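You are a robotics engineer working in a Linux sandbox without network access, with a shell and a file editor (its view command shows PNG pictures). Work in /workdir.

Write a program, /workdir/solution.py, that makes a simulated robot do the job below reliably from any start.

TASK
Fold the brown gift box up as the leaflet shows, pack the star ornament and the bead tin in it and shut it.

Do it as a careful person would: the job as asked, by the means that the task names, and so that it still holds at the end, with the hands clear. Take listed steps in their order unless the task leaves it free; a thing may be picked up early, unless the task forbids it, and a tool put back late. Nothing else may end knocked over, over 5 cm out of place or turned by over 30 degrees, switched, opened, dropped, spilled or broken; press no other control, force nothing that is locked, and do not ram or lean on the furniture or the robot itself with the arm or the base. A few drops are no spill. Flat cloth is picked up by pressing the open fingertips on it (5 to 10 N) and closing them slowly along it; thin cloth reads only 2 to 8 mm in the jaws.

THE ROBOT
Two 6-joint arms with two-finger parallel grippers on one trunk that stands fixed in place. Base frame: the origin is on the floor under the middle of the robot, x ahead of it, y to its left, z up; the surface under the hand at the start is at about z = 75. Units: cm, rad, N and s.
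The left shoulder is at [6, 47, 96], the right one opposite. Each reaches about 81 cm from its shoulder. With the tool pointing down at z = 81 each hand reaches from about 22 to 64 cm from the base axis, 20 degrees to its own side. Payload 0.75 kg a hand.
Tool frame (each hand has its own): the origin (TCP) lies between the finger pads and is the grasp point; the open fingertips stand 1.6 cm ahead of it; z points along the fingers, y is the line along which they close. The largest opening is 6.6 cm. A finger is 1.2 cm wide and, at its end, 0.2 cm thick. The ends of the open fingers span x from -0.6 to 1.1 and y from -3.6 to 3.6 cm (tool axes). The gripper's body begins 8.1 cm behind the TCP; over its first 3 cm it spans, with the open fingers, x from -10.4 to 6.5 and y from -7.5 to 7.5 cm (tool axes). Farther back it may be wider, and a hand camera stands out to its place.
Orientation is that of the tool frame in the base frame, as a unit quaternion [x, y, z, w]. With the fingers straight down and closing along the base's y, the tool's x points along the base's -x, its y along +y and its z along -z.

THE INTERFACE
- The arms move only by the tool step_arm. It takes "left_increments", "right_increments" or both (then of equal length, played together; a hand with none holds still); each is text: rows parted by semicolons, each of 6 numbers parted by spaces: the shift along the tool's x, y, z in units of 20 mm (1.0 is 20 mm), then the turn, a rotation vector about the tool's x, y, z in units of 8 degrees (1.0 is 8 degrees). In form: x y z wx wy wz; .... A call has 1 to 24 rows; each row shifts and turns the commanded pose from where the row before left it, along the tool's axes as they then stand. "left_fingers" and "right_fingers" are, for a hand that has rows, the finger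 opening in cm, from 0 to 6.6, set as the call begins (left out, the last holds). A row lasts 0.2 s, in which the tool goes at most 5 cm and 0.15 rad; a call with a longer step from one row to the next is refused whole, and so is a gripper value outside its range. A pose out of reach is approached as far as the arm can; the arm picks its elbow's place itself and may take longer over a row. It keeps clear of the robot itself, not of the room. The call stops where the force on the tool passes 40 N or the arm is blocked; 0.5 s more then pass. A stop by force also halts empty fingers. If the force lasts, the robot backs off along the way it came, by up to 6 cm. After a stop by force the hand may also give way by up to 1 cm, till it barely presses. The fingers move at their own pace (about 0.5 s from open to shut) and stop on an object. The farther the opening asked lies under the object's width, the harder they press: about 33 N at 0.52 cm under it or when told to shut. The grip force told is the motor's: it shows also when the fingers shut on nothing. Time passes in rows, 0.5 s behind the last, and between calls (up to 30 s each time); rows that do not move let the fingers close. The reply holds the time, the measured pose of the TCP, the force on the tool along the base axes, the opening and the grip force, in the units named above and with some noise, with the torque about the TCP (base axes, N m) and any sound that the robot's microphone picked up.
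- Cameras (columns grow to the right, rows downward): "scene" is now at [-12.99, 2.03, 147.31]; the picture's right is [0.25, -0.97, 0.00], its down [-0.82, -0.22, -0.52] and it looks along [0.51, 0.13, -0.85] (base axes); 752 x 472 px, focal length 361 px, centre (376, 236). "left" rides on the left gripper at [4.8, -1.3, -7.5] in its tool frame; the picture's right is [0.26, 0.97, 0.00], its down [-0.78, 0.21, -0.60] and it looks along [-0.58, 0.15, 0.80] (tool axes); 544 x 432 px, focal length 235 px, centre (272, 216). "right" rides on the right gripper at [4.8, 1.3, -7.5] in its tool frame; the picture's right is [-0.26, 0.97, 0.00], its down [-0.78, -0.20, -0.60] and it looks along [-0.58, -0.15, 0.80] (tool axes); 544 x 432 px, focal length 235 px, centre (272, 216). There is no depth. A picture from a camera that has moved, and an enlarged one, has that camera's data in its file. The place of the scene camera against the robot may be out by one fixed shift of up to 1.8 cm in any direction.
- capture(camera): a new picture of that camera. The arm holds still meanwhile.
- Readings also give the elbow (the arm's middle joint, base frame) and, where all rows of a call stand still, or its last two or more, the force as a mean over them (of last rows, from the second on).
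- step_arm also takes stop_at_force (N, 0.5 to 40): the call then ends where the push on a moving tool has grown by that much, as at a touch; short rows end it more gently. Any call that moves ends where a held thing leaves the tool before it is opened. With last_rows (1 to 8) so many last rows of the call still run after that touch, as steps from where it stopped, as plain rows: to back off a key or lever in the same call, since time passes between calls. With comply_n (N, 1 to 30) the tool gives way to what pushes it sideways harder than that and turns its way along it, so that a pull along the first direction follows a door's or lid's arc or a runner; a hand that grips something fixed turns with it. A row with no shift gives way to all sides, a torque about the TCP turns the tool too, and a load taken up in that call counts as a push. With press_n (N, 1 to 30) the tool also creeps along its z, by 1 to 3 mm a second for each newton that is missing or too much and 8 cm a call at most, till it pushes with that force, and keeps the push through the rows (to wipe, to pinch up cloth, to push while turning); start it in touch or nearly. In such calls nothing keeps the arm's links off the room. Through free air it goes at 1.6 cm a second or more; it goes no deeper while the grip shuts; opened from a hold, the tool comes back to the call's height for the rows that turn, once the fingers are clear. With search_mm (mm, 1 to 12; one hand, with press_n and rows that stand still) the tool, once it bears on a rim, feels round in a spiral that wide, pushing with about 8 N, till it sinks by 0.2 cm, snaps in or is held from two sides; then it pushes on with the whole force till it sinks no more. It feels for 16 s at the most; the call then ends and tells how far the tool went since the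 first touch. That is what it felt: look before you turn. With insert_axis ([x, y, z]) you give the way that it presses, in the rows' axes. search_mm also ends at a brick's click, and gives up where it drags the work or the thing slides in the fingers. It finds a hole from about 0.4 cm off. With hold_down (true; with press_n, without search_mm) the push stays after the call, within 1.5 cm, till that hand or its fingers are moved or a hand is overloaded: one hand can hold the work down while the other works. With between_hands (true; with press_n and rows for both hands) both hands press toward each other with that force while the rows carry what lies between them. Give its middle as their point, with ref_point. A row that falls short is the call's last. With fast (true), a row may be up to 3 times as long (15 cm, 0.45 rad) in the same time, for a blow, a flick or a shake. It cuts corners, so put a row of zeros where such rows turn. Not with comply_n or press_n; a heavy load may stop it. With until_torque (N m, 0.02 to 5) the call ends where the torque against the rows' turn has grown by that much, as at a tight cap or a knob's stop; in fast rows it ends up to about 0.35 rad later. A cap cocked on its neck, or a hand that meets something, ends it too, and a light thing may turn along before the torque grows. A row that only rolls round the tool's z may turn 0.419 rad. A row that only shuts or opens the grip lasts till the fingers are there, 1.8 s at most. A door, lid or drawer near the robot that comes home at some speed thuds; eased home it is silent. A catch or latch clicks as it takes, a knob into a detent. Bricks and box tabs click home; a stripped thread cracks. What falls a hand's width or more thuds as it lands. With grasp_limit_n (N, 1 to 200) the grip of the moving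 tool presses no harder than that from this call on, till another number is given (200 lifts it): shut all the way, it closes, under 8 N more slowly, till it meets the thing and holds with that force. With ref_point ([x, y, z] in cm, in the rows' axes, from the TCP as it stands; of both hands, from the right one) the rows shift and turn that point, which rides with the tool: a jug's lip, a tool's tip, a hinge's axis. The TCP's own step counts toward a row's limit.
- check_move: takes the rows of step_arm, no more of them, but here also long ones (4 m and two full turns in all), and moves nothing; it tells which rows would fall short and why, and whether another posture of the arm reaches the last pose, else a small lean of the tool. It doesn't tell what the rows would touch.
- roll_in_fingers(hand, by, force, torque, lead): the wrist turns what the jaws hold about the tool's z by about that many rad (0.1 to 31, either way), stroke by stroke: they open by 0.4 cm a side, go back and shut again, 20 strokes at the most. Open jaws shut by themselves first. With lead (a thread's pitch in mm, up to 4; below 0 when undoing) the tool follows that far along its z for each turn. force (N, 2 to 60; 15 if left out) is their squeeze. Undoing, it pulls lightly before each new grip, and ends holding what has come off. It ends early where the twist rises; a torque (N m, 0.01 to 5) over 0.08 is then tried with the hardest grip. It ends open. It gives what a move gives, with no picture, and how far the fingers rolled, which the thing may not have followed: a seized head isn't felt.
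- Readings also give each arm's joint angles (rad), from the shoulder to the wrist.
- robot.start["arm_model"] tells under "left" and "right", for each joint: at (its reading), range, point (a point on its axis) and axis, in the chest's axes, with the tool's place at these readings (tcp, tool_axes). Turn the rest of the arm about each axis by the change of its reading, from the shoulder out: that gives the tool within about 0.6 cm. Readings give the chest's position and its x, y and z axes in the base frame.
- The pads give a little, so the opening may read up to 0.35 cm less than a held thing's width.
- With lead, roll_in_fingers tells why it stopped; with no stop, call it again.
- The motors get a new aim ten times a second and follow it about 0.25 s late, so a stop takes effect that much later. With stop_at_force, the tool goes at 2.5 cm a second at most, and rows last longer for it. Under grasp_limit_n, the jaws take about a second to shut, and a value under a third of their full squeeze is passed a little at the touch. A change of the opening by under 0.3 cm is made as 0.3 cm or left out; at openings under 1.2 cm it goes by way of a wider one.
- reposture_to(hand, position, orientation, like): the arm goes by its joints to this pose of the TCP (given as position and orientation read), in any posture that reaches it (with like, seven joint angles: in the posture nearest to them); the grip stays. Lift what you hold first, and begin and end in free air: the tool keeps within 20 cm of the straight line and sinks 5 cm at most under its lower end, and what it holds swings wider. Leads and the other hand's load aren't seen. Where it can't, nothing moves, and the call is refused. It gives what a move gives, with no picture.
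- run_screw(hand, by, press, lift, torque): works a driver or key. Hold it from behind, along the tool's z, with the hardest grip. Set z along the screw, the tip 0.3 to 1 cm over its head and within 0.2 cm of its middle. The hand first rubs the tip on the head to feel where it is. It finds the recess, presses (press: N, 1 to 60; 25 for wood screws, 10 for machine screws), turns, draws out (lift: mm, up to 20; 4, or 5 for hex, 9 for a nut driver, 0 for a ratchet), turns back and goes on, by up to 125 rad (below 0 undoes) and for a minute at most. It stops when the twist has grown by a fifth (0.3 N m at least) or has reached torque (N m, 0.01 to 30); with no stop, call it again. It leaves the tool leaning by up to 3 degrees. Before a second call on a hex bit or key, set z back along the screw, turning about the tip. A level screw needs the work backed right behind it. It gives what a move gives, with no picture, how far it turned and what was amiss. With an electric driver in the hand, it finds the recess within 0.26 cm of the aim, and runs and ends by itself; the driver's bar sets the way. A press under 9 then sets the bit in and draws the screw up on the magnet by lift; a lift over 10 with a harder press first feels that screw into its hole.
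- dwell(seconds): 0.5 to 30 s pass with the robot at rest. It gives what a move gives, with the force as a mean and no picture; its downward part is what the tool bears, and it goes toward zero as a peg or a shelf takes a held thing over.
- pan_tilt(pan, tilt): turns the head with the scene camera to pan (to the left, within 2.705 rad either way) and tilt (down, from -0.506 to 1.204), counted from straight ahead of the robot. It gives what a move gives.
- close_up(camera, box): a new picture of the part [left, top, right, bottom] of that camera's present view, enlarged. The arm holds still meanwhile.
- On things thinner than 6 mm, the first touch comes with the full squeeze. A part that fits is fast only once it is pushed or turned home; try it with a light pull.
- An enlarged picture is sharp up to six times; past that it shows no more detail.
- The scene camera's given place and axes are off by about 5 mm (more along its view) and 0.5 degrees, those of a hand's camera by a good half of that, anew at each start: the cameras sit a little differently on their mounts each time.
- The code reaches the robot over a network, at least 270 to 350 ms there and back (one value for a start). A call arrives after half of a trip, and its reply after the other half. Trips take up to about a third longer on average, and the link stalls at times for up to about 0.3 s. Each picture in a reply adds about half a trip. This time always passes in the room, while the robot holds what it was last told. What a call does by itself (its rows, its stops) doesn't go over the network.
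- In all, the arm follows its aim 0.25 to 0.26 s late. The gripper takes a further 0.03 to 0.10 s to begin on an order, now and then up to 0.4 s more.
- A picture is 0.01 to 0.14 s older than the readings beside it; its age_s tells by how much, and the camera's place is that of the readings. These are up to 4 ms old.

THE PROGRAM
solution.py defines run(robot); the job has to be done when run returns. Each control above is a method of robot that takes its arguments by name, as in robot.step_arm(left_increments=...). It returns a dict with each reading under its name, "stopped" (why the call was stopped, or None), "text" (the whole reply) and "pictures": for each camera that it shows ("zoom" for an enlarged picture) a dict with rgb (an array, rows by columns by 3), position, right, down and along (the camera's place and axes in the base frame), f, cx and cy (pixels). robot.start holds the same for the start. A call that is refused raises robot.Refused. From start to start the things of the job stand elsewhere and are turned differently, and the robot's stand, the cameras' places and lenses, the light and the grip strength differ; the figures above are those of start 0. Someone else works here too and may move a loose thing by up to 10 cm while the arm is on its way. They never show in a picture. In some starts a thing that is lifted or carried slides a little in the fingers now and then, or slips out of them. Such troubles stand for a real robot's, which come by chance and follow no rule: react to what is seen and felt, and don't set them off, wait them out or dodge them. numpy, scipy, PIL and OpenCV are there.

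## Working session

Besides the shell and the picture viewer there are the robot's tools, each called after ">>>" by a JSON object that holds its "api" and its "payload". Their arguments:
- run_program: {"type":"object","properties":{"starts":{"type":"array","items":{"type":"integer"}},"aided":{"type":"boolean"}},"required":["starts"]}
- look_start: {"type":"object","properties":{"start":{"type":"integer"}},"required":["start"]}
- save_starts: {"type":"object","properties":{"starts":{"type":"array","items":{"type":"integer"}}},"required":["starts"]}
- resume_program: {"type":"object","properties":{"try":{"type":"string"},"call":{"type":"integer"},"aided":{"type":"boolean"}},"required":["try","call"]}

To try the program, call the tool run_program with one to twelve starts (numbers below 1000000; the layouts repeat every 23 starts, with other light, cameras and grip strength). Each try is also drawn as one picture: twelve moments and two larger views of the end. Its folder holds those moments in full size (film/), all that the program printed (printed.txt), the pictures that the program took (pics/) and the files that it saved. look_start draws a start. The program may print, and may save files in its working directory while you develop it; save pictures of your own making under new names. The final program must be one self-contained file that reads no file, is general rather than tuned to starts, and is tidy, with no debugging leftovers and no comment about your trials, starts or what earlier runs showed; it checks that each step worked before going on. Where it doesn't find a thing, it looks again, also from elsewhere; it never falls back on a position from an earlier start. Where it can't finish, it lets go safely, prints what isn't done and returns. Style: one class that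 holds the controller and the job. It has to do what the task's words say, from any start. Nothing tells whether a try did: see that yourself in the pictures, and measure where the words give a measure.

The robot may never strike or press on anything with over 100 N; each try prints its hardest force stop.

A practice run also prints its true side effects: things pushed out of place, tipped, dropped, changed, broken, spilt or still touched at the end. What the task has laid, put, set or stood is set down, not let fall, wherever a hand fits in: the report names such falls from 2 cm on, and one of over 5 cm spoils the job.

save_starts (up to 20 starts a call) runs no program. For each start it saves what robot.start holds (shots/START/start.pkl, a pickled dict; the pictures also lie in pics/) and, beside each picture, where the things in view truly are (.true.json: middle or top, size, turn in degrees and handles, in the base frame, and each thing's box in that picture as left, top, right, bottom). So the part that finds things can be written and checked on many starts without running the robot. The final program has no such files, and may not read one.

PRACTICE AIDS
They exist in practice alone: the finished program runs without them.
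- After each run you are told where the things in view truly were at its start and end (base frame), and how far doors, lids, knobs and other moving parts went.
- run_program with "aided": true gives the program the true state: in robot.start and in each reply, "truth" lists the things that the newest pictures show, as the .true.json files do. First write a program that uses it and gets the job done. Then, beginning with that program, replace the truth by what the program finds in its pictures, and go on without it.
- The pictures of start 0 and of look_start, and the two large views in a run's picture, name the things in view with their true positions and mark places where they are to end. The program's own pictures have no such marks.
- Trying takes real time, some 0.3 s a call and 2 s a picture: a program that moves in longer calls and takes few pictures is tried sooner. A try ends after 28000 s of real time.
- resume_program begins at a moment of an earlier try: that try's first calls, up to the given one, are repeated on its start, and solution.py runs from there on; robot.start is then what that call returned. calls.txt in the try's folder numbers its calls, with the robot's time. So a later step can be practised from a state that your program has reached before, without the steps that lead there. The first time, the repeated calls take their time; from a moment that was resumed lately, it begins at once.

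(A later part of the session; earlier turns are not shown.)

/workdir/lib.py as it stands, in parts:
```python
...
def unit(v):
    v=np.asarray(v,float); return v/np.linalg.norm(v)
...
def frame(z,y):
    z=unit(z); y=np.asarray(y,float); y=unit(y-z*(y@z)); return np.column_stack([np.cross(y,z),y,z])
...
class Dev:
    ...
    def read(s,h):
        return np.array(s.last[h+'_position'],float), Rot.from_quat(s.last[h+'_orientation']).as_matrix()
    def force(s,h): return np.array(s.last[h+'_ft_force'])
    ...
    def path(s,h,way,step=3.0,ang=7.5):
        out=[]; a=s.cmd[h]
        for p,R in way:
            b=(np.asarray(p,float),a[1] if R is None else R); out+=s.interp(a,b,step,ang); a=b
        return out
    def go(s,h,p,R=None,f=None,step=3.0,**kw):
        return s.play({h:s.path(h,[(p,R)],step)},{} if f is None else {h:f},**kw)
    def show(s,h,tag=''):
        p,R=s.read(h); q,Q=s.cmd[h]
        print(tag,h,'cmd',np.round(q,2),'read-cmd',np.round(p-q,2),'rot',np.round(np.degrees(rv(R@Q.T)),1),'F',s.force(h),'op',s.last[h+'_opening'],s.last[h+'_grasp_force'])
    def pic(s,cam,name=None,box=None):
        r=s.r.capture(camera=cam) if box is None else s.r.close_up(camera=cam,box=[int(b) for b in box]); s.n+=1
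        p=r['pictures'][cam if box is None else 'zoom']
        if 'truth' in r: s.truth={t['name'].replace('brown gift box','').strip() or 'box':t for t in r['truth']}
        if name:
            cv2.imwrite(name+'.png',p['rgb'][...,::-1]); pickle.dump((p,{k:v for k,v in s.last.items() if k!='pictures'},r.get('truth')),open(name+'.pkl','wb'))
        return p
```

View /tmp/a.png

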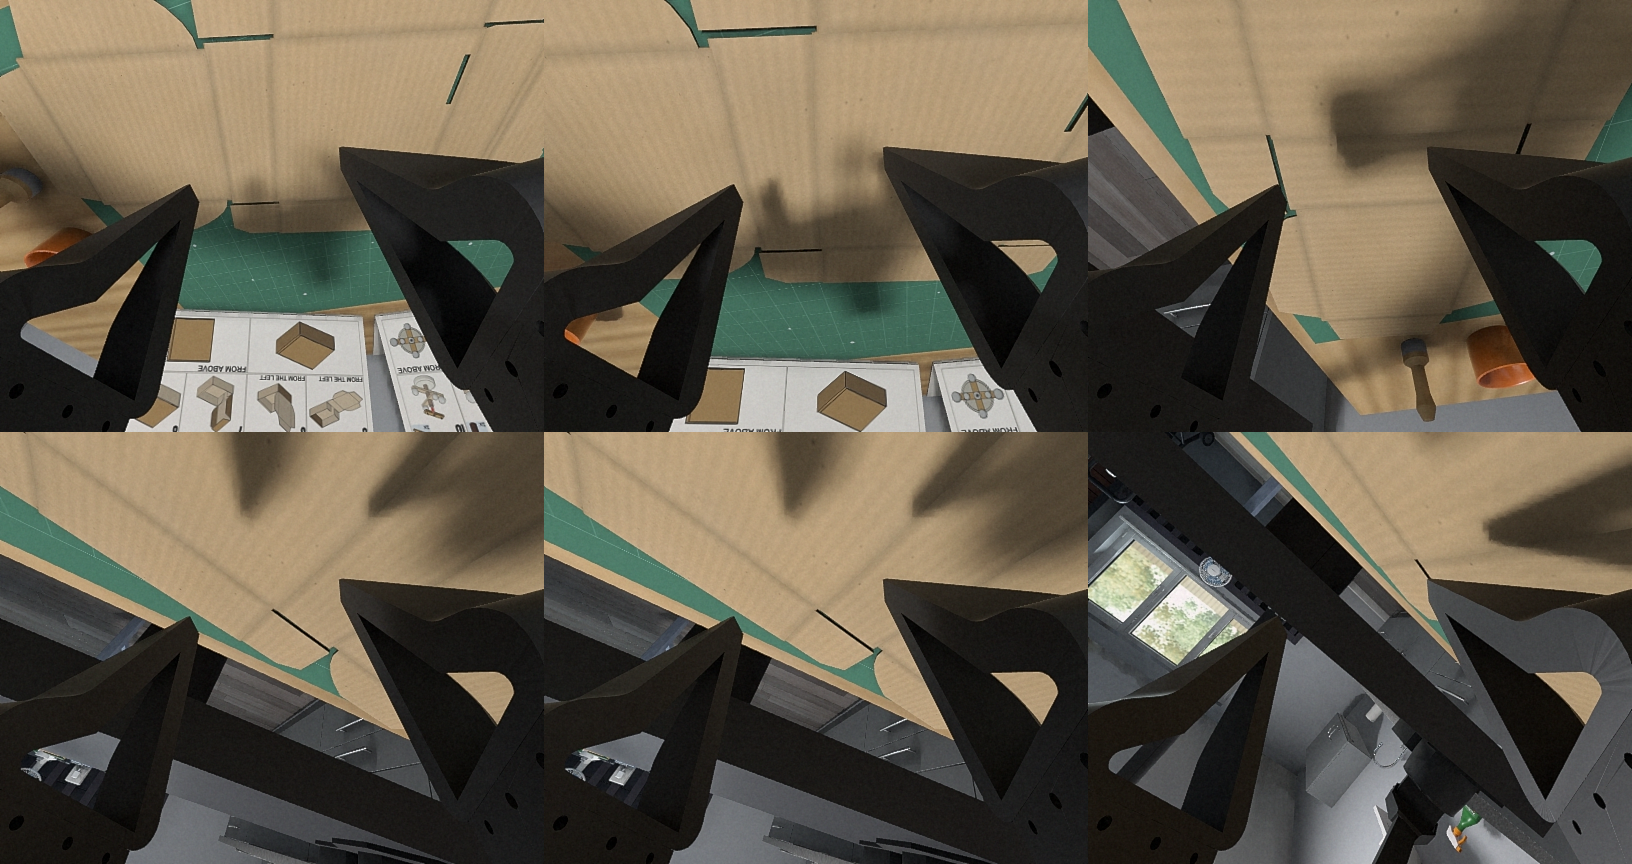

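```bash
cd /workdir; cat > kin.py <<'E'
import numpy as np
from scipy.spatial.transform import Rotation as Rot
def rodr(a,t):
    K=np.array([[0,-a[2],a[1]],[a[2],0,-a[0]],[-a[1],a[0],0]])
    return np.eye(3)+np.sin(t)*K+(1-np.cos(t))*K@K
class Kin:
    def __init__(s,start,h):
        m=start['arm_model'][h]; s.idx=[i for i in range(7) if np.linalg.norm(m['axis'][i])>.5]
        c=np.array(start['chest position'])
        s.at=np.array(m['at'])[s.idx]; s.rng=np.array(m['range'])[s.idx]
        s.pt=np.array(m['point'])[s.idx]+c; s.ax=np.array(m['axis'])[s.idx]; s.ax/=np.linalg.norm(s.ax,axis=1)[:,None]
        s.tcp=np.array(m['tcp'])+c; s.R0=Rot.from_matrix(np.array(m['tool_axes']).T).as_matrix()
    def fk(s,q,full=False):
        R=np.eye(3); t=np.zeros(3); P=[];A=[]
        for i in range(6):
            P.append(R@s.pt[i]+t); A.append(R@s.ax[i])
            Q=rodr(s.ax[i],q[i]-s.at[i]); t=t+R@(s.pt[i]-Q@s.pt[i]); R=R@Q
        p=R@s.tcp+t
        return (p,R@s.R0,np.array(P),np.array(A)) if full else (p,R@s.R0)
    def jac(s,q):
        p,R,P,A=s.fk(q,True); return np.vstack([np.cross(A,p-P).T,A.T])
    def ik(s,p,R,q=None):
        q=np.array([np.arctan2(*(np.asarray(p)-s.pt[1])[[1,0]])*s.ax[0][2],.5,1.2,0,1.3,0] if q is None else q,float)
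        for it in range(80):
            a,B,P,A=s.fk(q,True)
            e=np.r_[p-a,15*Rot.from_matrix(R@B.T).as_rotvec()]
            if np.linalg.norm(e)<.01: break
            J=np.vstack([np.cross(A,a-P).T,15*A.T])
            dq=np.linalg.solve(J.T@J+.3*np.eye(6),J.T@e); q=q+dq*min(1,.4/np.abs(dq).max())
        return q,np.linalg.norm(e)
    def margin(s,q): return np.minimum(q-s.rng[:,0],s.rng[:,1]-q).min()
E
cat > box.py <<'E'
import numpy as np, cv2
from kin import rodr
from scipy.spatial.transform import Rotation as Rot
T=0.3
def _panels():
    P={}
    def add(n,parent,pt,axis,poly,bound):
        P[n]=dict(parent=parent,pt=np.array([*pt,T/2]),axis=np.array([*axis,0.]),poly=np.array(poly,float),bound=bound)
    # bound = indices of edges that are creases
    add('base',None,(0,0),(1,0),[(7.65,-8.15),(7.65,8.15),(-7.65,8.15),(-7.65,-8.15)],(0,1,2,3))
    add('front','base',(0,8.15),(1,0),[(-7.65,8.15),(7.65,8.15),(7.8,8.6),(7.8,13.26),(-7.8,13.26),(-7.8,8.6)],(0,3))
    add('top','front',(0,13.26),(1,0),[(-7.35,13.26),(7.35,13.26),(7.35,13.94),(-7.35,13.94)],(0,2))
    add('inner','top',(0,13.94),(1,0),[(-7.35,13.94),(7.35,13.94),(7.1,18.82),(5.85,18.82),(5.7,19.12),(2.55,19.12),(2.4,18.82),(-2.4,18.82),(-2.55,19.12),(-5.7,19.12),(-5.85,18.82),(-7.1,18.82)],(0,))
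    add('back','base',(0,-8.15),(-1,0),[(7.65,-8.15),(-7.65,-8.15),(-7.65,-13.26),(7.65,-13.26)],(0,2))
    add('lid','back',(0,-13.26),(-1,0),[(7.25,-13.26),(-7.25,-13.26),(-7.25,-28.5),(7.25,-28.5)],(0,1,2,3))
    add('flap','lid',(0,-28.5),(-1,0),[(6.8,-28.5),(-6.8,-28.5),(-5.6,-32.67),(5.6,-32.67)],(0,))
    for k,g in (('L',1),('R',-1)):
        m=lambda L:[(g*x,y) for x,y in L]
        add('side'+k,'base',(g*7.65,0),(0,-g),m([(7.65,7.83),(7.65,-7.83),(12.77,-7.83),(12.77,7.83)]),(0,1,3))
        add('fear'+k,'side'+k,(g*10,7.82),(1,0),m([(7.93,7.82),(12.55,7.82),(12.55,11.9),(11.5,13.83),(7.93,13.83)]),(0,))
        add('bear'+k,'side'+k,(g*10,-7.82),(-1,0),m([(7.93,-7.82),(12.55,-7.82),(12.55,-11.6),(11.55,-13.52),(7.93,-13.52)]),(0,))
        add('wing'+k,'lid',(g*7.18,-20),(0,-g),m([(7.18,-27.8),(7.18,-13.8),(8.2,-13.96),(9.35,-14.95),(10.55,-16.5),(11.62,-18.45),(11.62,-26.07)]),(0,))
    for p in P.values():
        a=p['poly']; b=np.roll(a,-1,0); p['sgn']=np.sign(np.sum(a[:,0]*b[:,1]-a[:,1]*b[:,0]))
    return P
PANELS=_panels()
SLOTS=[np.array([(g*2.35,7.33),(g*6.0,7.33),(g*6.0,7.79),(g*2.35,7.79)]) for g in (1,-1)]
def frames(pose,ang):
    """pose (R,t) of B; returns panel->(R,t) taking flat coords to world"""
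    F={}
    for n,p in PANELS.items():
        if p['parent'] is None: F[n]=pose; continue
        R,t=F[p['parent']]; Q=rodr(p['axis'],np.radians(ang.get(n,0.)))
        F[n]=(R@Q,t+R@(p['pt']-Q@p['pt']))
    return F
def pose2(x,y,yaw,z=75.): return rodr([0,0,1],np.radians(yaw)),np.array([x,y,z],float)
def _samples(step=.35):
    S={}
    for n,p in PANELS.items():
        rows=[]
        loops=[(p['poly'],p['sgn'],p['bound'])]
        if n=='base': loops+=[(s,-np.sign(s[0,0]),()) for s in SLOTS]
        for a,sg,bound in loops:
            for i in range(len(a)):
                if i in bound: continue
                u,v=a[i],a[(i+1)%len(a)]; L=np.linalg.norm(v-u); d=(v-u)/L; k=max(1,int(L/step))
                for f in (np.arange(k)+.5)/k: rows.append([*(u+(v-u)*f),*d,sg*d[1],-sg*d[0]])
        S[n]=np.array(rows).reshape(-1,6)
    return S
SAMPLES=_samples()
def proj(c,P):
    d=P-c['position']; z=d@c['along']; z=np.maximum(z,.1)
    return np.stack([c['cx']-.5+c['f']*(d@c['right'])/z,c['cy']-.5+c['f']*(d@c['down'])/z],-1)
def inpoly(poly,q):
    a=poly[:,None,:]; b=np.roll(poly,-1,0)[:,None,:]
    cr=((a[...,1]>q[:,1])!=(b[...,1]>q[:,1]))&(q[:,0]<(b[...,0]-a[...,0])*(q[:,1]-a[...,1])/(b[...,1]-a[...,1]+1e-12)+a[...,0])
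    return cr.sum(0)%2==1
def hits(F,eye,P,skip=None):
    """for rays eye->P: (hidden before P, card behind P)"""
    hid=np.zeros(len(P),bool); beh=hid.copy()
    for n,(R,t) in F.items():
        if n==skip: continue
        e=(eye-t)@R; q=(P-t)@R; z=T if e[2]>0 else 0.
        dz=q[:,2]-e[2]; s=(z-e[2])/np.where(np.abs(dz)<1e-9,1e-9,dz)
        ins=inpoly(PANELS[n]['poly'],(e+(q-e)*s[:,None])[:,:2])&(s>0)
        gap=(s-1)*np.linalg.norm(q-e,axis=1)
        hid|=ins&(gap<-.1); beh|=ins&(gap>.1)
    return hid,beh
def edge_points(F,c,names=None):
    """visible outline points of each panel's camera-facing face: name-> (local pts, local dirs, local normals, dark(edge face visible), card behind)"""
    out={}
    eye=c['position']
    for n in names or PANELS:
        S=SAMPLES[n]
        if not len(S): continue
        R,t=F[n]; e=(eye-t)@R
        L=np.c_[S[:,:2],np.full(len(S),T if e[2]>T/2 else 0.)]; W=L@R.T+t
        hid,beh=hits(F,eye,W,n)
        v=e-L; v/=np.linalg.norm(v,axis=1)[:,None]
        dark=(v[:,:2]*S[:,4:6]).sum(1)
        ok=~hid&((W-eye)@c['along']>2)&(np.abs(v[:,2])>.08)
        z=np.zeros(ok.sum())
        out[n]=(L[ok],np.c_[S[ok,2:4],z],np.c_[S[ok,4:6],z],dark[ok],beh[ok])
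    return out
def moved(c,x,about):
    Q=Rot.from_rotvec(np.radians(x[3:6])).as_matrix(); d=dict(c)
    d['position']=about+x[:3]+Q@(c['position']-about)
    for k in ('right','down','along'): d[k]=Q@c[k]
    return d
def samp(im,uv): return cv2.remap(im,uv[...,0].astype('f'),uv[...,1].astype('f'),cv2.INTER_LINEAR,borderMode=cv2.BORDER_REPLICATE)
def prep(c):
    if 'log' not in c:
        im=cv2.GaussianBlur(c['rgb'].astype('f'),(0,0),.7); c['log']=np.log(im+8)
        c['card']=((im[...,0]>im[...,1]*1.04)&(im[...,0]>im[...,2]*1.2)&(im[...,0]>45)).astype('f')
    return c
def match(F,c,reach,names=None):
    """-> list of (name, local pts, image normal, measured uv, weight)"""
    H,Wd=c['rgb'].shape[:2]; out=[]
    offs=np.arange(-reach-2,reach+2.01,.5)
    for n,(L,D,N,dark,beh) in edge_points(F,c,names).items():
        if not len(L): continue
        R,t=F[n]; uv=proj(c,L@R.T+t); d=proj(c,(L+.05*D)@R.T+t)-uv; o=proj(c,(L+.05*N)@R.T+t)-uv
        nn=np.c_[d[:,1],-d[:,0]]; nn/=np.linalg.norm(nn,axis=1)[:,None]+1e-12; nn*=np.sign((nn*o).sum(1))[:,None]
        ok=(uv[:,0]>3)&(uv[:,1]>3)&(uv[:,0]<Wd-4)&(uv[:,1]<H-4)
        if not ok.any(): continue
        L,uv,nn=L[ok],uv[ok],nn[ok]
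        G=uv[:,None]+nn[:,None]*offs[None,:,None]
        pr=samp(c['log'],G)[...,0]; cd=samp(c['card'],G)
        if 'mask' in c: cd=cd*(samp(c['mask'],G)<.01)
        pr=np.exp(pr)
        g=(pr[:,2:-6]-pr[:,6:-2])/pr[:,:-8]*cd[:,:-8]; oo=offs[4:-4]
        k=np.argmax(g*(1-.3*np.abs(oo)/reach),1); i=np.arange(len(k)); kk=np.clip(k,1,len(oo)-2)
        a,b,e=g[i,kk-1],g[i,kk],g[i,kk+1]; sub=np.clip(.5*(a-e)/np.minimum(a-2*b+e,-1e-6),-1,1)
        good=(g[i,k]>.15)&(k==kk)
        out.append((n,L[good],nn[good],(uv+nn*(oo[kk]+.5*sub)[:,None])[good],len(L)))
    return out
def draw(F,c,scale=1):
    im=cv2.resize(c['rgb'],None,fx=scale,fy=scale).copy()
    for n,(L,*_) in edge_points(F,c).items():
        R,t=F[n]
        for u in (proj(c,L@R.T+t)+.5)*scale-.5:
            if np.abs(u).max()<5000: cv2.circle(im,(int(round(u[0])),int(round(u[1]))),1,(255,0,255),-1)
    return im
from scipy.optimize import least_squares
def fit_cam(F,c,about,x0=None,sig=(.6,.6,.6,3,3,3),reaches=(30,20,12,8,5,3,3)):
    prep(c); x0=np.zeros(6) if x0 is None else np.array(x0,float); x=x0.copy(); sig=np.array(sig)
    for reach in reaches:
        M=match(F,moved(c,x,about),reach)
        W=np.vstack([L@F[n][0].T+F[n][1] for n,L,*_ in M]); N=np.vstack([m[2] for m in M]); U=np.vstack([m[3] for m in M])
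        res=lambda x:((proj(moved(c,x,about),W)-U)*N).sum(1)
        for it in range(3):
            r=res(x); J=np.stack([(res(x+1e-3*e)-r)/1e-3 for e in np.eye(6)],1)
            w=1/(1+(r/max(.6,reach/4))**2)/ 4
            Hs=J.T@(J*w[:,None])+np.diag(1/sig**2)
            x=x-np.linalg.solve(Hs,J.T@(w*r)+(x-x0)/sig**2)
    r=res(x)
    return x,dict(n=len(r),tot=sum(m[4] for m in M),inl=int((np.abs(r)<1).sum()),med=round(float(np.median(np.abs(r))),2),sd=np.round(np.sqrt(np.diag(np.linalg.inv(Hs))),2))
E
cat > /tmp/t.py <<'E'
import sys; sys.path.insert(0,'/workdir')
from box import *; import pickle
np.set_printoptions(precision=2,suppress=True,linewidth=200)
F=frames(pose2(42.7,-3.7,-11.9),{})
ims=[]
for k in range(6):
    c,last,tr=pickle.load(open(f'runs/005_start0/p{k}.pkl','rb'))
    tcp=np.array(last['right_position'])
    x,i=fit_cam(F,c,tcp); print(k,x,i); ims.append(draw(F,moved(c,x,tcp)))
cv2.imwrite('/tmp/a.png',np.vstack([np.hstack(ims[:3]),np.hstack(ims[3:])])[...,::-1])
for k in range(5):
    c=pickle.load(open(f'runs/004_start0/z{k}.pkl','rb'))['pictures']['zoom']
    x,i=fit_cam(F,c,c['position'],sig=(1,1,1,.5,.5,.5)); print(k,x,i)
E
python3 /tmp/t.py
```

```text
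0 [ 0.12  0.77 -0.   -1.05 -2.32  0.55] {'n': 238, 'tot': 398, 'inl': 231, 'med': 0.24, 'sd': array([0.06, 0.07, 0.03, 0.15, 0.2 , 0.08])}
1 [ 0.11  0.73  0.04 -0.94 -2.17  0.99] {'n': 198, 'tot': 291, 'inl': 196, 'med': 0.23, 'sd': array([0.03, 0.04, 0.04, 0.12, 0.2 , 0.13])}
2 [ 0.47  0.49  0.11 -0.75 -2.27  1.02] {'n': 124, 'tot': 292, 'inl': 122, 'med': 0.27, 'sd': array([0.07, 0.12, 0.03, 0.2 , 0.25, 0.22])}
3 [ 0.37 -0.23 -0.37 -0.75 -2.06 -0.31] {'n': 130, 'tot': 178, 'inl': 122, 'med': 0.11, 'sd': array([0.22, 0.31, 0.42, 0.82, 1.21, 1.  ])}
4 [ 0.37 -0.24 -0.37 -0.73 -2.05 -0.32] {'n': 129, 'tot': 178, 'inl': 122, 'med': 0.09, 'sd': array([0.22, 0.31, 0.42, 0.82, 1.21, 1.  ])}
5 [ 0.94 -1.18 -0.85 -7.55 -4.96  5.07] {'n': 66, 'tot': 164, 'inl': 50, 'med': 0.62, 'sd': array([0.53, 0.46, 0.43, 0.81, 1.91, 1.95])}
0 [ 1.16 -0.28 -0.74  0.07 -0.03 -0.2 ] {'n': 565, 'tot': 587, 'inl': 543, 'med': 0.22, 'sd': array([0.12, 0.23, 0.14, 0.12, 0.11, 0.09])}
1 [ 1.33 -0.26 -0.77  0.05  0.03 -0.17] {'n': 269, 'tot': 269, 'inl': 268, 'med': 0.14, 'sd': array([0.14, 0.23, 0.27, 0.13, 0.16, 0.09])}
2 [ 0.88 -0.12 -0.91 -0.04 -0.26 -0.22] {'n': 202, 'tot': 202, 'inl': 198, 'med': 0.25, 'sd': array([0.3 , 0.49, 0.26, 0.27, 0.26, 0.18])}
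3 [ 1.26 -0.38 -0.66  0.04  0.07 -0.02] {'n': 180, 'tot': 189, 'inl': 171, 'med': 0.37, 'sd': array([0.15, 0.33, 0.29, 0.18, 0.15, 0.14])}
4 [ 0.55 -1.14 -0.34  0.72 -0.29 -0.  ] {'n': 159, 'tot': 175, 'inl': 135, 'med': 0.36, 'sd': array([0.29, 0.28, 0.25, 0.19, 0.2 , 0.12])}
```

View /tmp/a.png

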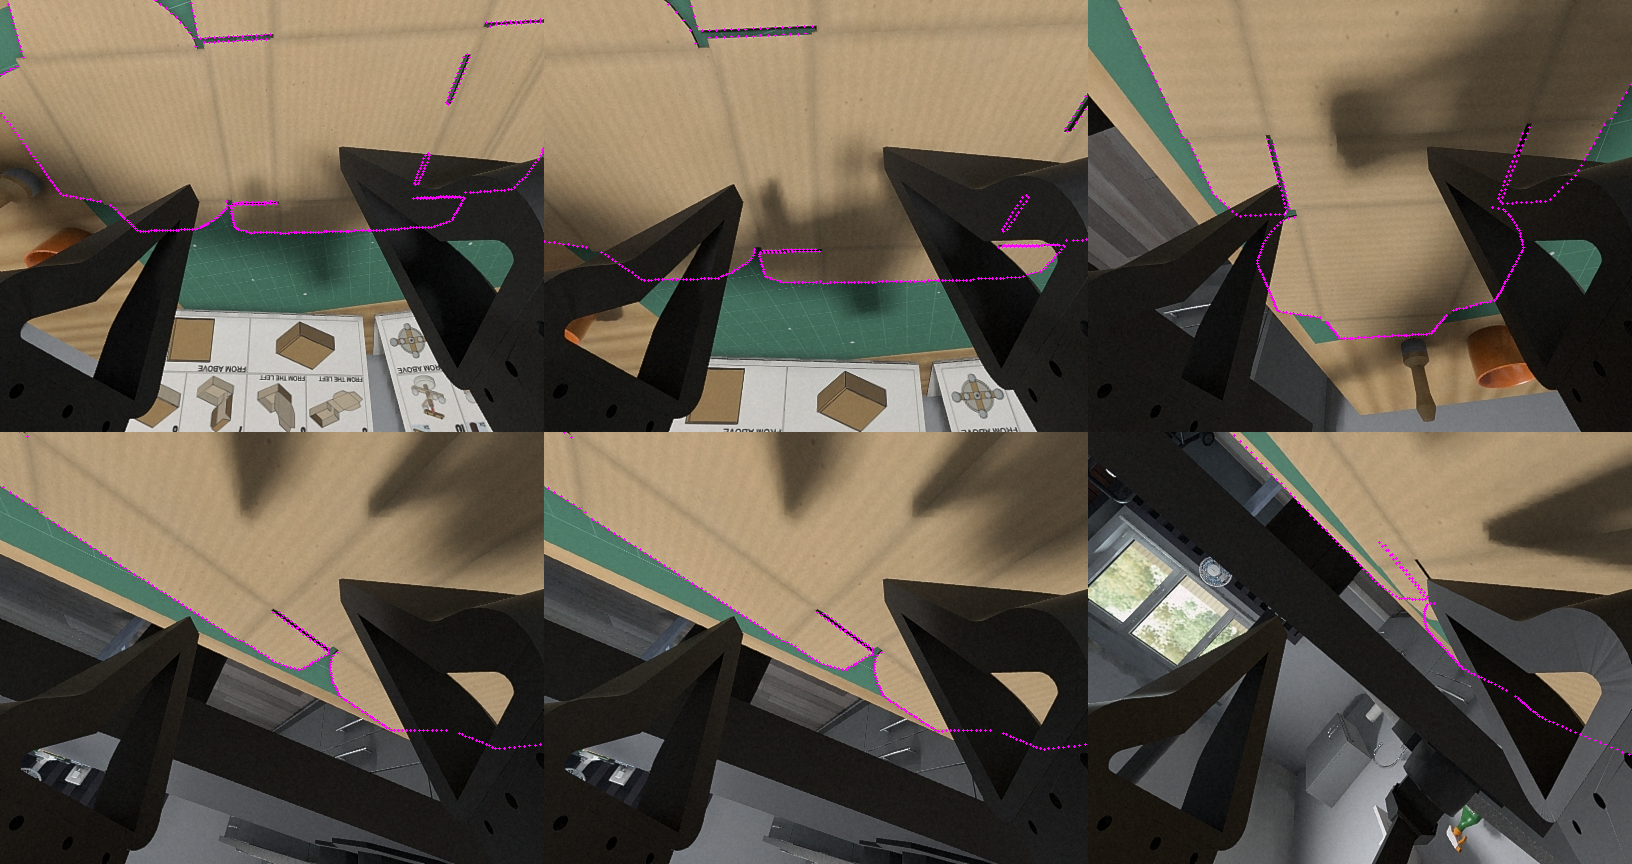

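```bash
cd /workdir; cat > /tmp/t.py <<'E'
import sys; sys.path.insert(0,'/workdir')
from box import *; import pickle
np.set_printoptions(precision=3,suppress=True,linewidth=200)
ims=[]
for s in range(8):
    d=pickle.load(open(f'shots/{s}/start.pkl','rb'))
    row=[]
    for h in ('left','right'):
        c=d['pictures'][h]; p=np.array(d[h+'_position']); R=Rot.from_quat(d[h+'_orientation']).as_matrix()
        print(s,h,R.T@(c['position']-p),R.T@c['right'],R.T@c['along'],c['f'],d[h+'_opening'],d['pictures']['scene']['f'])
        im=(255*(c['rgb']/255.)**.55).astype(np.uint8)
        S=3
        im=cv2.resize(im[120:250,150:400],None,fx=S,fy=S,interpolation=cv2.INTER_CUBIC)
        for x in (-.6,.6):
            for y in (-3.3,3.3):
                u=(proj(c,p+R@np.array([x,y,1.6]))+.5-[150,120])*S
                cv2.circle(im,(int(u[0]),int(u[1])),2,(255,0,0),-1)
        row.append(im)
    ims.append(np.hstack(row))
cv2.imwrite('/tmp/a.png',np.vstack(ims[:3])[...,::-1])
E
python3 /tmp/t.py
```

```text
0 left [ 4.844 -1.261 -7.393] [0.257 0.966 0.002] [-0.575  0.152  0.804] 235.4 6.59 361.1
0 right [ 4.942  1.254 -7.495] [-0.254  0.967  0.002] [-0.577 -0.153  0.803] 235.4 6.59 361.1
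1 left [ 4.826 -1.254 -7.374] [ 0.255  0.967 -0.002] [-0.576  0.153  0.803] 235.4 6.59 379.8
1 right [ 4.906  1.384 -7.468] [-0.258  0.966 -0.001] [-0.576 -0.153  0.803] 235.4 6.59 379.8
2 left [ 4.814 -1.285 -7.401] [ 0.255  0.967 -0.   ] [-0.576  0.153  0.803] 235.4 6.59 326.4
2 right [ 4.727  1.303 -7.487] [-0.257  0.966  0.001] [-0.576 -0.154  0.803] 235.4 6.59 326.4
3 left [ 4.829 -1.301 -7.399] [ 0.257  0.966 -0.   ] [-0.577  0.154  0.802] 235.4 6.6 307.3
3 right [ 4.813  1.154 -7.496] [-0.255  0.967 -0.002] [-0.577 -0.151  0.802] 235.4 6.6 307.3
4 left [ 4.821 -1.265 -7.407] [0.255 0.967 0.   ] [-0.577  0.152  0.802] 235.4 6.6 285.5
4 right [ 4.849  1.334 -7.486] [-0.258  0.966 -0.   ] [-0.576 -0.153  0.803] 235.4 6.6 285.5
5 left [ 4.801 -1.29  -7.365] [ 0.255  0.967 -0.001] [-0.578  0.154  0.802] 235.4 6.59 307.7
5 right [ 4.704  1.338 -7.471] [-0.256  0.967  0.001] [-0.576 -0.154  0.803] 235.4 6.59 307.7
6 left [ 4.911 -1.315 -7.361] [0.255 0.967 0.   ] [-0.578  0.153  0.802] 235.4 6.59 332.6
6 right [ 4.853  1.194 -7.485] [-0.257  0.966  0.   ] [-0.577 -0.154  0.802] 235.4 6.59 332.6
7 left [ 4.786 -1.28  -7.405] [0.257 0.966 0.   ] [-0.576  0.153  0.803] 235.4 6.59 374.2
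7 right [ 4.856  1.363 -7.493] [-0.256  0.967 -0.001] [-0.577 -0.152  0.803] 235.4 6.59 374.2
```

View /tmp/a.png

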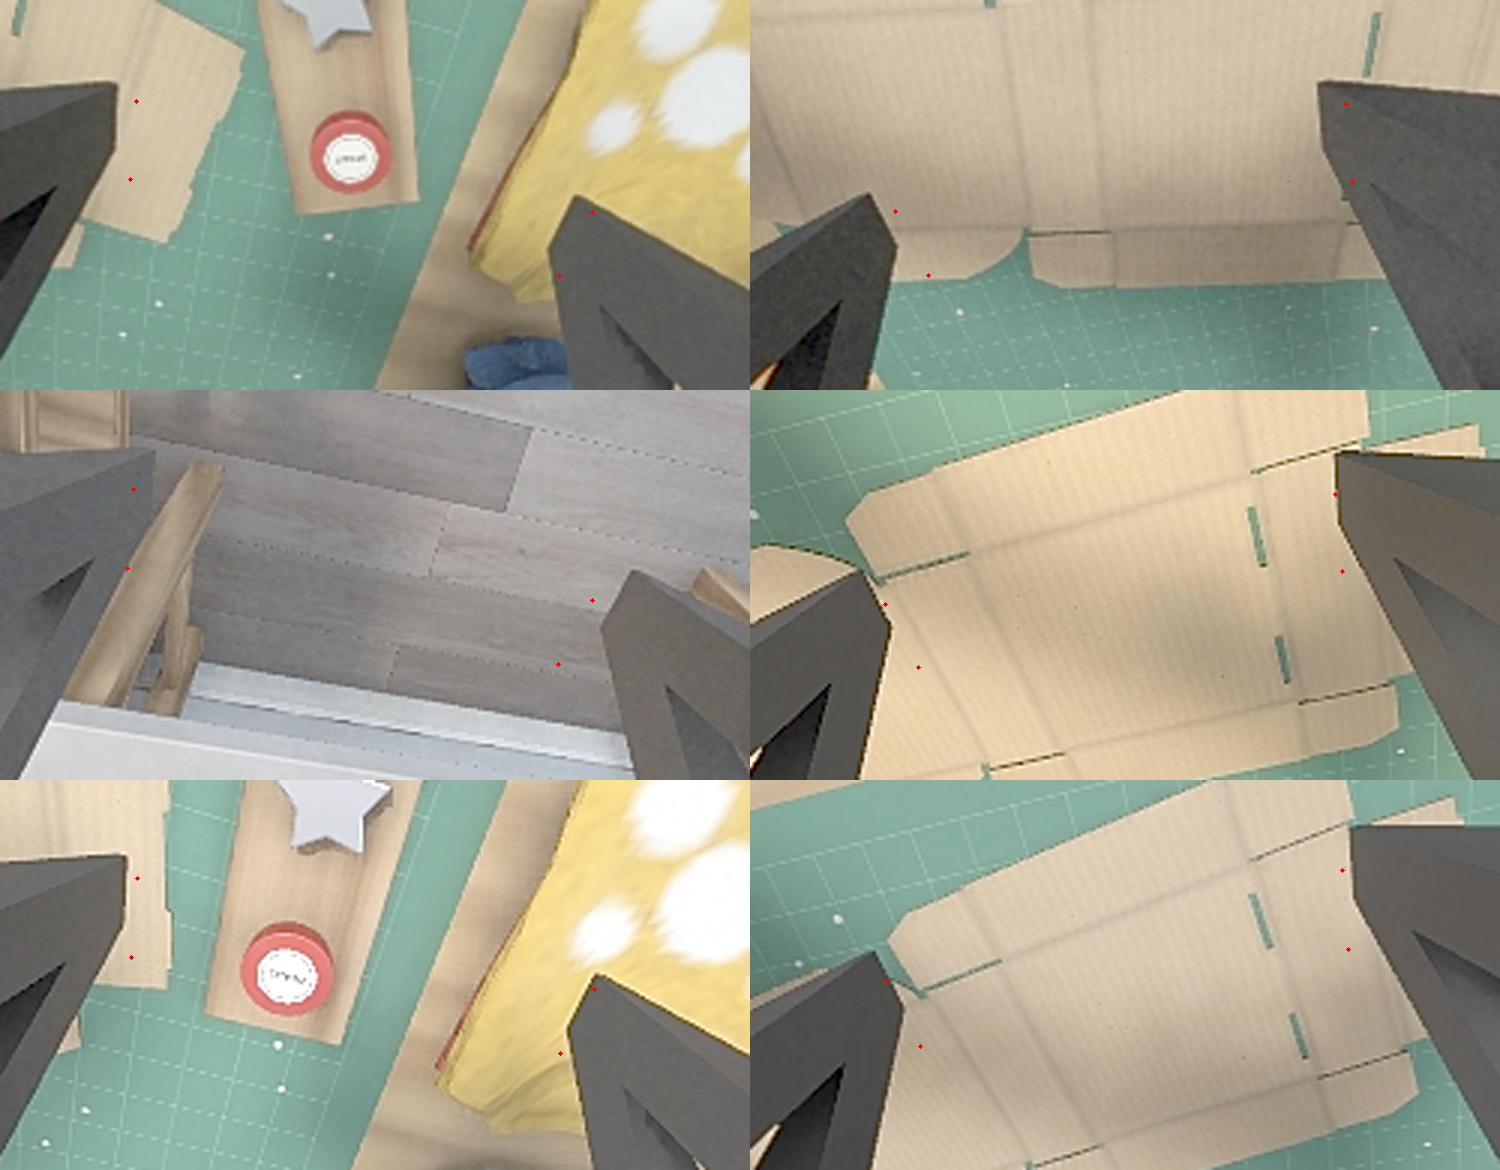

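```bash
cd /workdir; cat > tools/tips.py <<'E'
import sys; sys.path.insert(0,'/workdir')
from box import *; import pickle
np.set_printoptions(precision=3,suppress=True,linewidth=200)
# nominal silhouettes (right cam): for each finger 4 points: far-top, cornerA, cornerB, far-inner
NOM=[np.array([(150,211),(191,185),(200,203),(192,245)],float),np.array([(385,149),(342,146),(342,168),(362,206)],float)]
def corners(c,h):
    g=cv2.GaussianBlur(c['rgb'].astype('f').max(2),(0,0),.6)
    if h=='left': g=g[:,::-1].copy()
    out=[]
    for P in NOM:
        P=P.copy()
        def seg(P,i):
            a,b=P[i],P[i+1]; f=np.linspace(.15,.85,12)[:,None]; d=(b-a)/np.linalg.norm(b-a); n=np.array([d[1],-d[0]])
            if n@(P.mean(0)-(a+b)/2)>0: n=-n
            return a+(b-a)*f,n
        S=[seg(P,i) for i in range(3)]; pts=np.vstack([s[0] for s in S]); nn=np.vstack([np.tile(s[1],(12,1)) for s in S])
        sh=np.array([(x,y) for x in range(-22,23) for y in range(-22,23)],float)
        lg=np.log(g+10)
        sc=np.clip(samp(lg,sh[:,None]+pts+2*nn)-samp(lg,sh[:,None]+pts-2*nn),0,.8).mean(1)
        P+=sh[sc.argmax()]; L=[]
        for i in range(3):
            p,n=seg(P,i); o=np.arange(-5,5.01,.1); pr=samp(g,p[:,None]+n*o[None,:,None])
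            k=np.argmax(pr[:,16:]-pr[:,:-16],1)+8; e=p+n*o[k][:,None]
            vx,vy,x0,y0=cv2.fitLine(e.astype('f'),cv2.DIST_HUBER,0,.01,.01).ravel(); L.append(np.array([vy,-vx,vx*y0-vy*x0]))
        for i in range(2):
            x=np.cross(L[i],L[i+1]); out.append(x[:2]/x[2])
    return np.array(out)
if __name__=='__main__':
  for h in ('left','right'):
    A=[]
    for s in range(23):
        d=pickle.load(open(f'shots/{s}/start.pkl','rb'))
        A.append(corners(d['pictures'][h],h).ravel())
    A=np.array(A); print(h); print(np.median(A,0)); print(A.std(0))
    print(np.linalg.svd(A-A.mean(0))[1])
    m=np.median(A,0).reshape(4,2)
    right=np.array([-.2565,.9665,0]); along=np.array([-.5765,-.153,.8027]); down=np.cross(along,right); pos=np.array([4.82,1.29,-7.45])
    for u in m:
        r=along+right*(u[0]-271.5)/235.4+down*(u[1]-215.5)/235.4
        print([ (pos+r*(z-pos[2])/r[2]).round(2) for z in (1.3,1.6,1.9)])
E
python3 tools/tips.py
```

```text
left
[192.519 183.765 203.215 202.458 348.198 143.743 349.202 168.761]
[5.066 3.602 4.743 3.209 5.258 4.408 5.136 4.081]
[45.195 37.01  16.464  4.961  2.19   1.168  0.756  0.533]
[array([ 1.  , -3.16,  1.3 ]), array([ 0.87, -3.32,  1.6 ]), array([ 0.73, -3.47,  1.9 ])]
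[array([ 0.01, -3.13,  1.3 ]), array([-0.15, -3.28,  1.6 ]), array([-0.32, -3.43,  1.9 ])]
[array([1.06, 3.29, 1.3 ]), array([0.93, 3.36, 1.6 ]), array([0.8 , 3.42, 1.9 ])]
[array([0.  , 3.26, 1.3 ]), array([-0.16,  3.32,  1.6 ]), array([-0.33,  3.39,  1.9 ])]
right
[191.075 182.963 201.178 202.483 348.06  143.844 349.341 168.515]
[4.731 3.924 4.563 3.555 4.331 4.517 4.182 4.276]
[40.098 37.424 17.126  6.19   4.273  1.822  0.61   0.434]
[array([ 1.05, -3.21,  1.3 ]), array([ 0.92, -3.36,  1.6 ]), array([ 0.79, -3.51,  1.9 ])]
[array([ 0.04, -3.22,  1.3 ]), array([-0.13, -3.37,  1.6 ]), array([-0.29, -3.52,  1.9 ])]
[array([1.05, 3.28, 1.3 ]), array([0.92, 3.35, 1.6 ]), array([0.79, 3.42, 1.9 ])]
[array([0.01, 3.26, 1.3 ]), array([-0.15,  3.33,  1.6 ]), array([-0.32,  3.4 ,  1.9 ])]
```

```bash
cd /workdir
cat >> lib.py <<'E'

from kin import Kin
import box as BX
from tools.tips import corners
np.set_printoptions(precision=2,suppress=True,linewidth=200)
UP=np.array([0,0,1.])
class Dev2(Dev):
    def __init__(s,robot):
        super().__init__(robot)
        s.kin={h:Kin(robot.start,h) for h in ('left','right')} if 'arm_model' in robot.start else None
        s.err={h:np.zeros(6) for h in ('left','right')}; s.mount={}; s.ang={}; s.op={'left':6.6,'right':6.6}
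    def q(s,h): return np.array(s.last[h+'_joint angles'])[[0,1,3,4,5,6]]
    def calib(s,h,c):
        g=1 if h=='right' else -1
        right=np.array([-.2565*g,.9665,0]); along=unit([-.5765,-.153*g,.8027]); right=unit(right-along*(right@along))
        cam=dict(position=np.array([4.82,1.29*g,-7.45]),right=right,along=along,down=np.cross(along,right),f=c['f'],cx=c['cx'],cy=c['cy'])
        u=corners(c,h)
        if h=='left': u[:,0]=543-u[:,0]
        P=np.array([(.9,-3.33*g,1.6),(-.15,-3.33*g,1.6),(.92,3.33*g,1.6),(-.15,3.33*g,1.6)])
        r=least_squares(lambda t:(BX.proj(dict(cam,position=t),P)-u).ravel(),cam['position'],loss='soft_l1')
        print('mount',h,r.x,np.abs(r.fun).max()); cam['position']=r.x; s.mount[h]=cam
    def handpic(s,h,name=None):
        c=s.pic(h,name); p,R=s.read(h); m=s.mount[h]
        c=dict(c,position=p+R@m['position'],right=R@m['right'],down=R@m['down'],along=R@m['along'])
        c['mask']=None
        dark=(cv2.GaussianBlur(c['rgb'],(0,0),1).max(2)<55).astype(np.uint8)
        c['mask']=cv2.dilate(cv2.morphologyEx(dark,cv2.MORPH_OPEN,np.ones((13,13))),np.ones((9,9))).astype('f')
        return c
    def setbox(s):
        t=s.truth['box']; s.B=BX.pose2(*t['centre'][:2],t['yaw']-180)
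    def angles(s,tag='',cam='scene',name=None):
        s.pic(cam,name); N={'right side':'sideR','left side':'sideL','right front ear':'fearR','left front ear':'fearL','right back ear':'bearR','left back ear':'bearL','front wall':'front','wall top':'top','inner wall':'inner','back wall':'back','lid':'lid','lid flap':'flap','right lid wing':'wingR','left lid wing':'wingL'}
        a={N[k]:t['now'] for k,t in s.truth.items() if k in N}; s.ang.update(a); b=s.truth.get('box',{})
        print(tag,'box',b.get('centre'),b.get('yaw'),b.get('tilt'),{k:v for k,v in a.items() if abs(v)>.5})
    def locate(s,h,name=None,**kw):
        c=s.handpic(h); p,R=s.read(h); F=BX.frames(s.B,s.ang)
        x,i=BX.fit_cam(F,c,p,s.err[h],**kw); s.err[h]=x
        print('err',h,x,i)
        if name: cv2.imwrite(name+'.png',BX.draw(F,BX.moved(c,x,p))[...,::-1])
    def W(s,p): return s.B[0]@np.asarray(p,float)+s.B[1]
    def V(s,v): return s.B[0]@np.asarray(v,float)
    def true(s,h):
        p,R=s.read(h); e=s.err[h]; return p+e[:3],Rot.from_rotvec(np.radians(e[3:])).as_matrix()@R
    def tipB(s,h,tip):
        p,R=s.true(h); return s.B[0].T@(p+R@np.asarray(tip)-s.B[1])
    def aim(s,h,pB,RB,tip):
        """command pose that puts tool point tip at box point pB"""
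        R=s.B[0]@RB; p=s.W(pB)-R@np.asarray(tip,float); e=s.err[h]
        return p-e[:3],Rot.from_rotvec(-np.radians(e[3:])).as_matrix()@R
    def goB(s,h,pB,RB,tip,**kw): return s.go(h,*s.aim(h,pB,RB,tip),**kw)
    def play(s,paths,fingers={},**kw):
        ok=super().play(paths,fingers,**kw)
        extra=[l for l in s.last['text'].split('\n') if not l.startswith(('time_s','left_','right_','chest','head pan','left joints','right joints'))]
        if extra: print('TEXT',extra)
        return ok
E
cat > solution.py <<'E'
import sys; sys.path.insert(0,'/workdir')
from lib import *
def run(robot):
    d=Dev2(robot)
    for h in ('left','right'): d.calib(h,robot.start['pictures'][h])
    d.angles(); d.setbox()
    RL=frame([0,-1,-1],[1,0,0]); tipL=[.38,0,1.6]
    print(d.kin['left'].ik(*d.aim('left',[0,5,3],RL,tipL),d.q('left')))
    a=np.radians(20); RR=frame([np.sin(a),0,-np.cos(a)],[-1,0,0]); tipR=[.38,3.33,1.6]
    print(d.kin['right'].ik(*d.aim('right',[-13.5,-3,0],RR,tipR),d.q('right')))
    d.goB('right',[-13.8,-3,3],RR,tipR); d.locate('right','r0')
    d.goB('left',[0,6,3],RL,tipL,f=0); d.locate('left','l0')
    for z in (1,.3,-.3,-.9,-1.5):
        d.goB('left',[0,6,z],RL,tipL); d.show('left'); print(d.tipB('left',tipL))
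    d.locate('left','l1'); print(d.tipB('left',tipL))
    for z in (1,.3,0,-.3,-.6):
        d.goB('right',[-13.8,-3,z],RR,tipR); d.show('right'); print(d.tipB('right',tipR))
    d.locate('right','r1'); print(d.tipB('right',tipR))
    for x in (-13.2,-12.8,-12.4,-12.0):
        d.goB('right',[x,-3,-.3],RR,tipR); d.show('right'); print(d.tipB('right',tipR))
    d.angles(name='s0')
    for th in (5,10,20,30,45):
        t=np.radians(th); d.goB('right',[-7.65-4.4*np.cos(t),-3,4.4*np.sin(t)],RR,tipR); d.show('right',th); print(d.tipB('right',tipR)); d.angles(cam='right',name=f'a{th}')
    d.goB('right',[-14,-3,3],RR,tipR); d.angles(name='s1')
E
```

```text
(no output)
```

>>> {"api": "run_program", "payload": {"starts": [0], "aided": true}}

```text
start 0: the program ran to its end; ended at 35 s after 34 calls; force stops 0; side effects: gift box is still touched; picture: runs/006_start0/film.png
truly, at the start (base frame, cm): brown gift box middle [42.7, -3.7, 75.1], turned 168.0 degrees; star ornament middle [35.1, 19.8, 76.4], turned -58.0 degrees; brown gift box inside top [42.7, -3.9, 75.3], turned 168.0 degrees; bead tin middle [43.7, 23.2, 76.4], turned -68.0 degrees; brown gift box right back ear middle [30.6, -12.1, 75.1], turned to 0.0 degrees (shut 90.0, open 0.0); ornament board middle [39.5, 21.5, 75.3], turned -68.0 degrees; brown gift box right side middle [32.7, -1.6, 75.1], turned to -0.0 degrees (shut 90.0, open 0.0); brown gift box right front ear middle [35.0, 8.9, 75.1], turned to -0.0 degrees (shut 90.0, open 0.0); brown gift box back wall middle [40.5, -14.2, 75.1], turned to -0.0 degrees (shut 90.0, open 0.0); brown gift box inner wall middle [46.1, 12.4, 75.1], turned to 0.0 degrees (shut 90.0, open 0.0); brown gift box right lid wing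 middle [29.4, -22.6, 75.1], turned to 0.0 degrees (shut 90.0, open 0.0); brown gift box wall top middle [45.5, 9.6, 75.1], turned to -0.0 degrees (shut 90.0, open 0.0); brown gift box front wall middle [44.9, 6.8, 75.1], turned to -0.0 degrees (shut 90.0, open 0.0); folded yellow t-shirt middle [40.0, 41.5, 78.1], turned -89.0 degrees; brown gift box lid middle [38.4, -24.2, 75.1], turned to 0.0 degrees (shut 90.0, open 0.0); folded red t-shirt middle [41.0, 41.9, 76.0], turned -91.0 degrees
truly, at the end (base frame, cm): brown gift box middle [42.9, -3.9, 75.1], turned 168.0 degrees; star ornament middle [35.1, 19.8, 76.4], turned -58.0 degrees; brown gift box inside top [42.9, -4.0, 75.3], turned 168.0 degrees; bead tin middle [43.7, 23.2, 76.4], turned -68.0 degrees; brown gift box front wall middle [45.1, 6.6, 75.2], turned to 0.0 degrees (shut 90.0, open 0.0); brown gift box right side middle [32.9, -1.8, 75.1], turned to 0.0 degrees (shut 90.0, open 0.0); brown gift box wall top middle [45.6, 9.5, 75.2], turned to -0.0 degrees (shut 90.0, open 0.0); brown gift box right back ear middle [30.8, -12.3, 75.2], turned to 0.0 degrees (shut 90.0, open 0.0); brown gift box inner wall middle [46.2, 12.3, 75.2], turned to -0.0 degrees (shut 90.0, open 0.0); brown gift box left front ear middle [55.1, 4.6, 75.2], turned to 0.0 degrees (shut 90.0, open 0.0); brown gift box left side middle [52.9, -5.9, 75.2], turned to 0.0 degrees (shut 90.0, open 0.0); brown gift box right front ear middle [35.1, 8.7, 75.2], turned to 0.0 degrees (shut 90.0, open 0.0); brown gift box back wall middle [40.8, -14.4, 75.1], turned to 0.0 degrees (shut 90.0, open 0.0); brown gift box right lid wing middle [29.7, -22.9, 75.2], turned to -0.0 degrees (shut 90.0, open 0.0); brown gift box left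 back ear middle [50.8, -16.4, 75.2], turned to 0.0 degrees (shut 90.0, open 0.0); ornament board middle [39.5, 21.5, 75.3], turned -68.0 degrees
truly, parts that move: brown gift box right back ear turns from 90 (shut) to 0 (open) degrees: 0 at the start, 0 to 0 on the way, 0 at the end; brown gift box right side turns from 90 (shut) to 0 (open) degrees: -0 at the start, -0 to 0.3 on the way, 0 at the end; brown gift box right front ear turns from 90 (shut) to 0 (open) degrees: -0 at the start, -0 to -0 on the way, 0 at the end; brown gift box back wall turns from 90 (shut) to 0 (open) degrees: -0 at the start, -0 to -0 on the way, 0 at the end; brown gift box inner wall turns from 90 (shut) to 0 (open) degrees: 0 at the start, 0 to 0 on the way, -0 at the end; brown gift box right lid wing turns from 90 (shut) to 0 (open) degrees: 0 at the start, 0 to 0 on the way, -0 at the end; brown gift box wall top turns from 90 (shut) to 0 (open) degrees: -0 at the start, -0 to -0 on the way, -0 at the end; brown gift box front wall turns from 90 (shut) to 0 (open) degrees: -0 at the start, -0 to -0 on the way, 0 at the end
7  0.1] F [-2.4  1.2 12.3] op 0.0 25.6
[0.58 5.16 0.63]
err left [-0.19 -0.62 -0.57  1.33  0.4  -0.65] {'n': 137, 'tot': 278, 'inl': 104, 'med': 0.37, 'sd': array([0.17, 0.17, 0.05, 0.25, 0.16, 0.39])}
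[0.93 4.67 0.46]
 right cmd [31.23 -4.6  78.69] read-cmd [0.14 0.37 0.43] rot [ 0.6 -0.6  0.3] F [-0.4 -1.8  1.6] op 6.59 0.2
[-13.72  -2.59   1.41]
 right cmd [31.23 -4.6  77.99] read-cmd [0.09 0.37 0.39] rot [ 0.6 -0.4  0.5] F [0.8 1.2 2.4] op 6.59 0.0
[-13.77  -2.61   0.67]
 right cmd [31.23 -4.6  77.69] read-cmd [0.07 0.29 0.31] rot [ 0.3 -0.4  0.5] F [-0.9 -0.6  1.1] op 6.59 0.1
[-13.78  -2.7    0.29]
 right cmd [31.23 -4.6  77.39] read-cmd [0.1  0.27 0.39] rot [ 0.2 -0.3  0.5] F [-1.3 -1.8  5. ] op 6.59 0.1
[-13.75  -2.73   0.08]
 right cmd [31.23 -4.6  77.09] read-cmd [0.1  0.27 0.69] rot [ 0.2 -0.3  0.4] F [-1.8 -2.6  9.4] op 6.59 0.0
[-13.75  -2.72   0.08]
err right [-0.2   0.68 -0.02 -0.3  -1.74  1.5 ] {'n': 202, 'tot': 319, 'inl': 194, 'med': 0.18, 'sd': array([0.04, 0.12, 0.07, 0.16, 0.17, 0.13])}
[-13.9   -2.74   0.12]
 right cmd [31.96 -4.74 77.36] read-cmd [-0.63  0.42  0.41] rot [0.2 0.  0.6] F [-3.3 -4.6  7. ] op 6.59 0.0
[-13.91  -2.74   0.11]
 right cmd [32.36 -4.82 77.36] read-cmd [-1.02  0.52  0.41] rot [0.2 0.1 0.9] F [-5.5 -3.3  4.9] op 6.59 0.0
[-13.9   -2.73   0.11]
 right cmd [32.75 -4.9  77.36] read-cmd [-1.23  0.63  0.39] rot [0.2 0.3 1.1] F [-7.5 -4.8  5.4] op 6.59 0.1
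[-13.74  -2.68   0.1 ]
 right cmd [33.14 -4.99 77.36] read-cmd [-1.33  0.7   0.37] rot [0.3 0.3 1.3] F [-7.9 -4.   6.7] op 6.59 0.0
[-13.45  -2.65   0.09]
 box [42.8, -3.8, 75.1] 168.0 0 {}
5 right cmd [33.11 -4.98 78.04] read-cmd [-0.56  0.17 -0.29] rot [0.  0.5 0.4] F [-2.6 -1.  -0.7] op 6.59 0.2
[-12.63  -2.97   0.11]
 box [42.9, -3.9, 75.1] 168.0 0 {}
10 right cmd [33.15 -4.99 78.43] read-cmd [-0.64  0.04 -0.66] rot [-0.6  0.6  0.6] F [-2.   0.  -0.8] op 6.59 0.1
[-12.64  -3.15   0.13]
 box [42.9, -3.9, 75.1] 168.0 0 {}
20 right cmd [33.35 -5.03 79.17] read-cmd [-0.87 -0.1  -1.24] rot [-1.3  0.9  0.5] F [-2.1  0.6 -2.5] op 6.59 0.1
[-12.64  -3.37   0.31]
 box [42.9, -3.9, 75.1] 168.0 0 {}
30 right cmd [33.67 -5.1  79.86] read-cmd [-0.34 -0.28 -1.1 ] rot [-1.2  0.8  0.1] F [ 0.3  1.4 -2.4] op 6.59 0.0
[-11.75  -3.41   1.13]
 box [42.9, -3.9, 75.1] 168.0 0 {}
45 right cmd [34.35 -5.24 80.77] read-cmd [-0.21 -0.45 -1.17] rot [-1.2  0.6 -0.1] F [-0.3  0.4 -2.6] op 6.59 0.1
[-10.89  -3.53   1.96]
 box [42.9, -3.9, 75.1] 168.0 0 {}
 box [42.9, -3.9, 75.1] 168.0 0 {}
```

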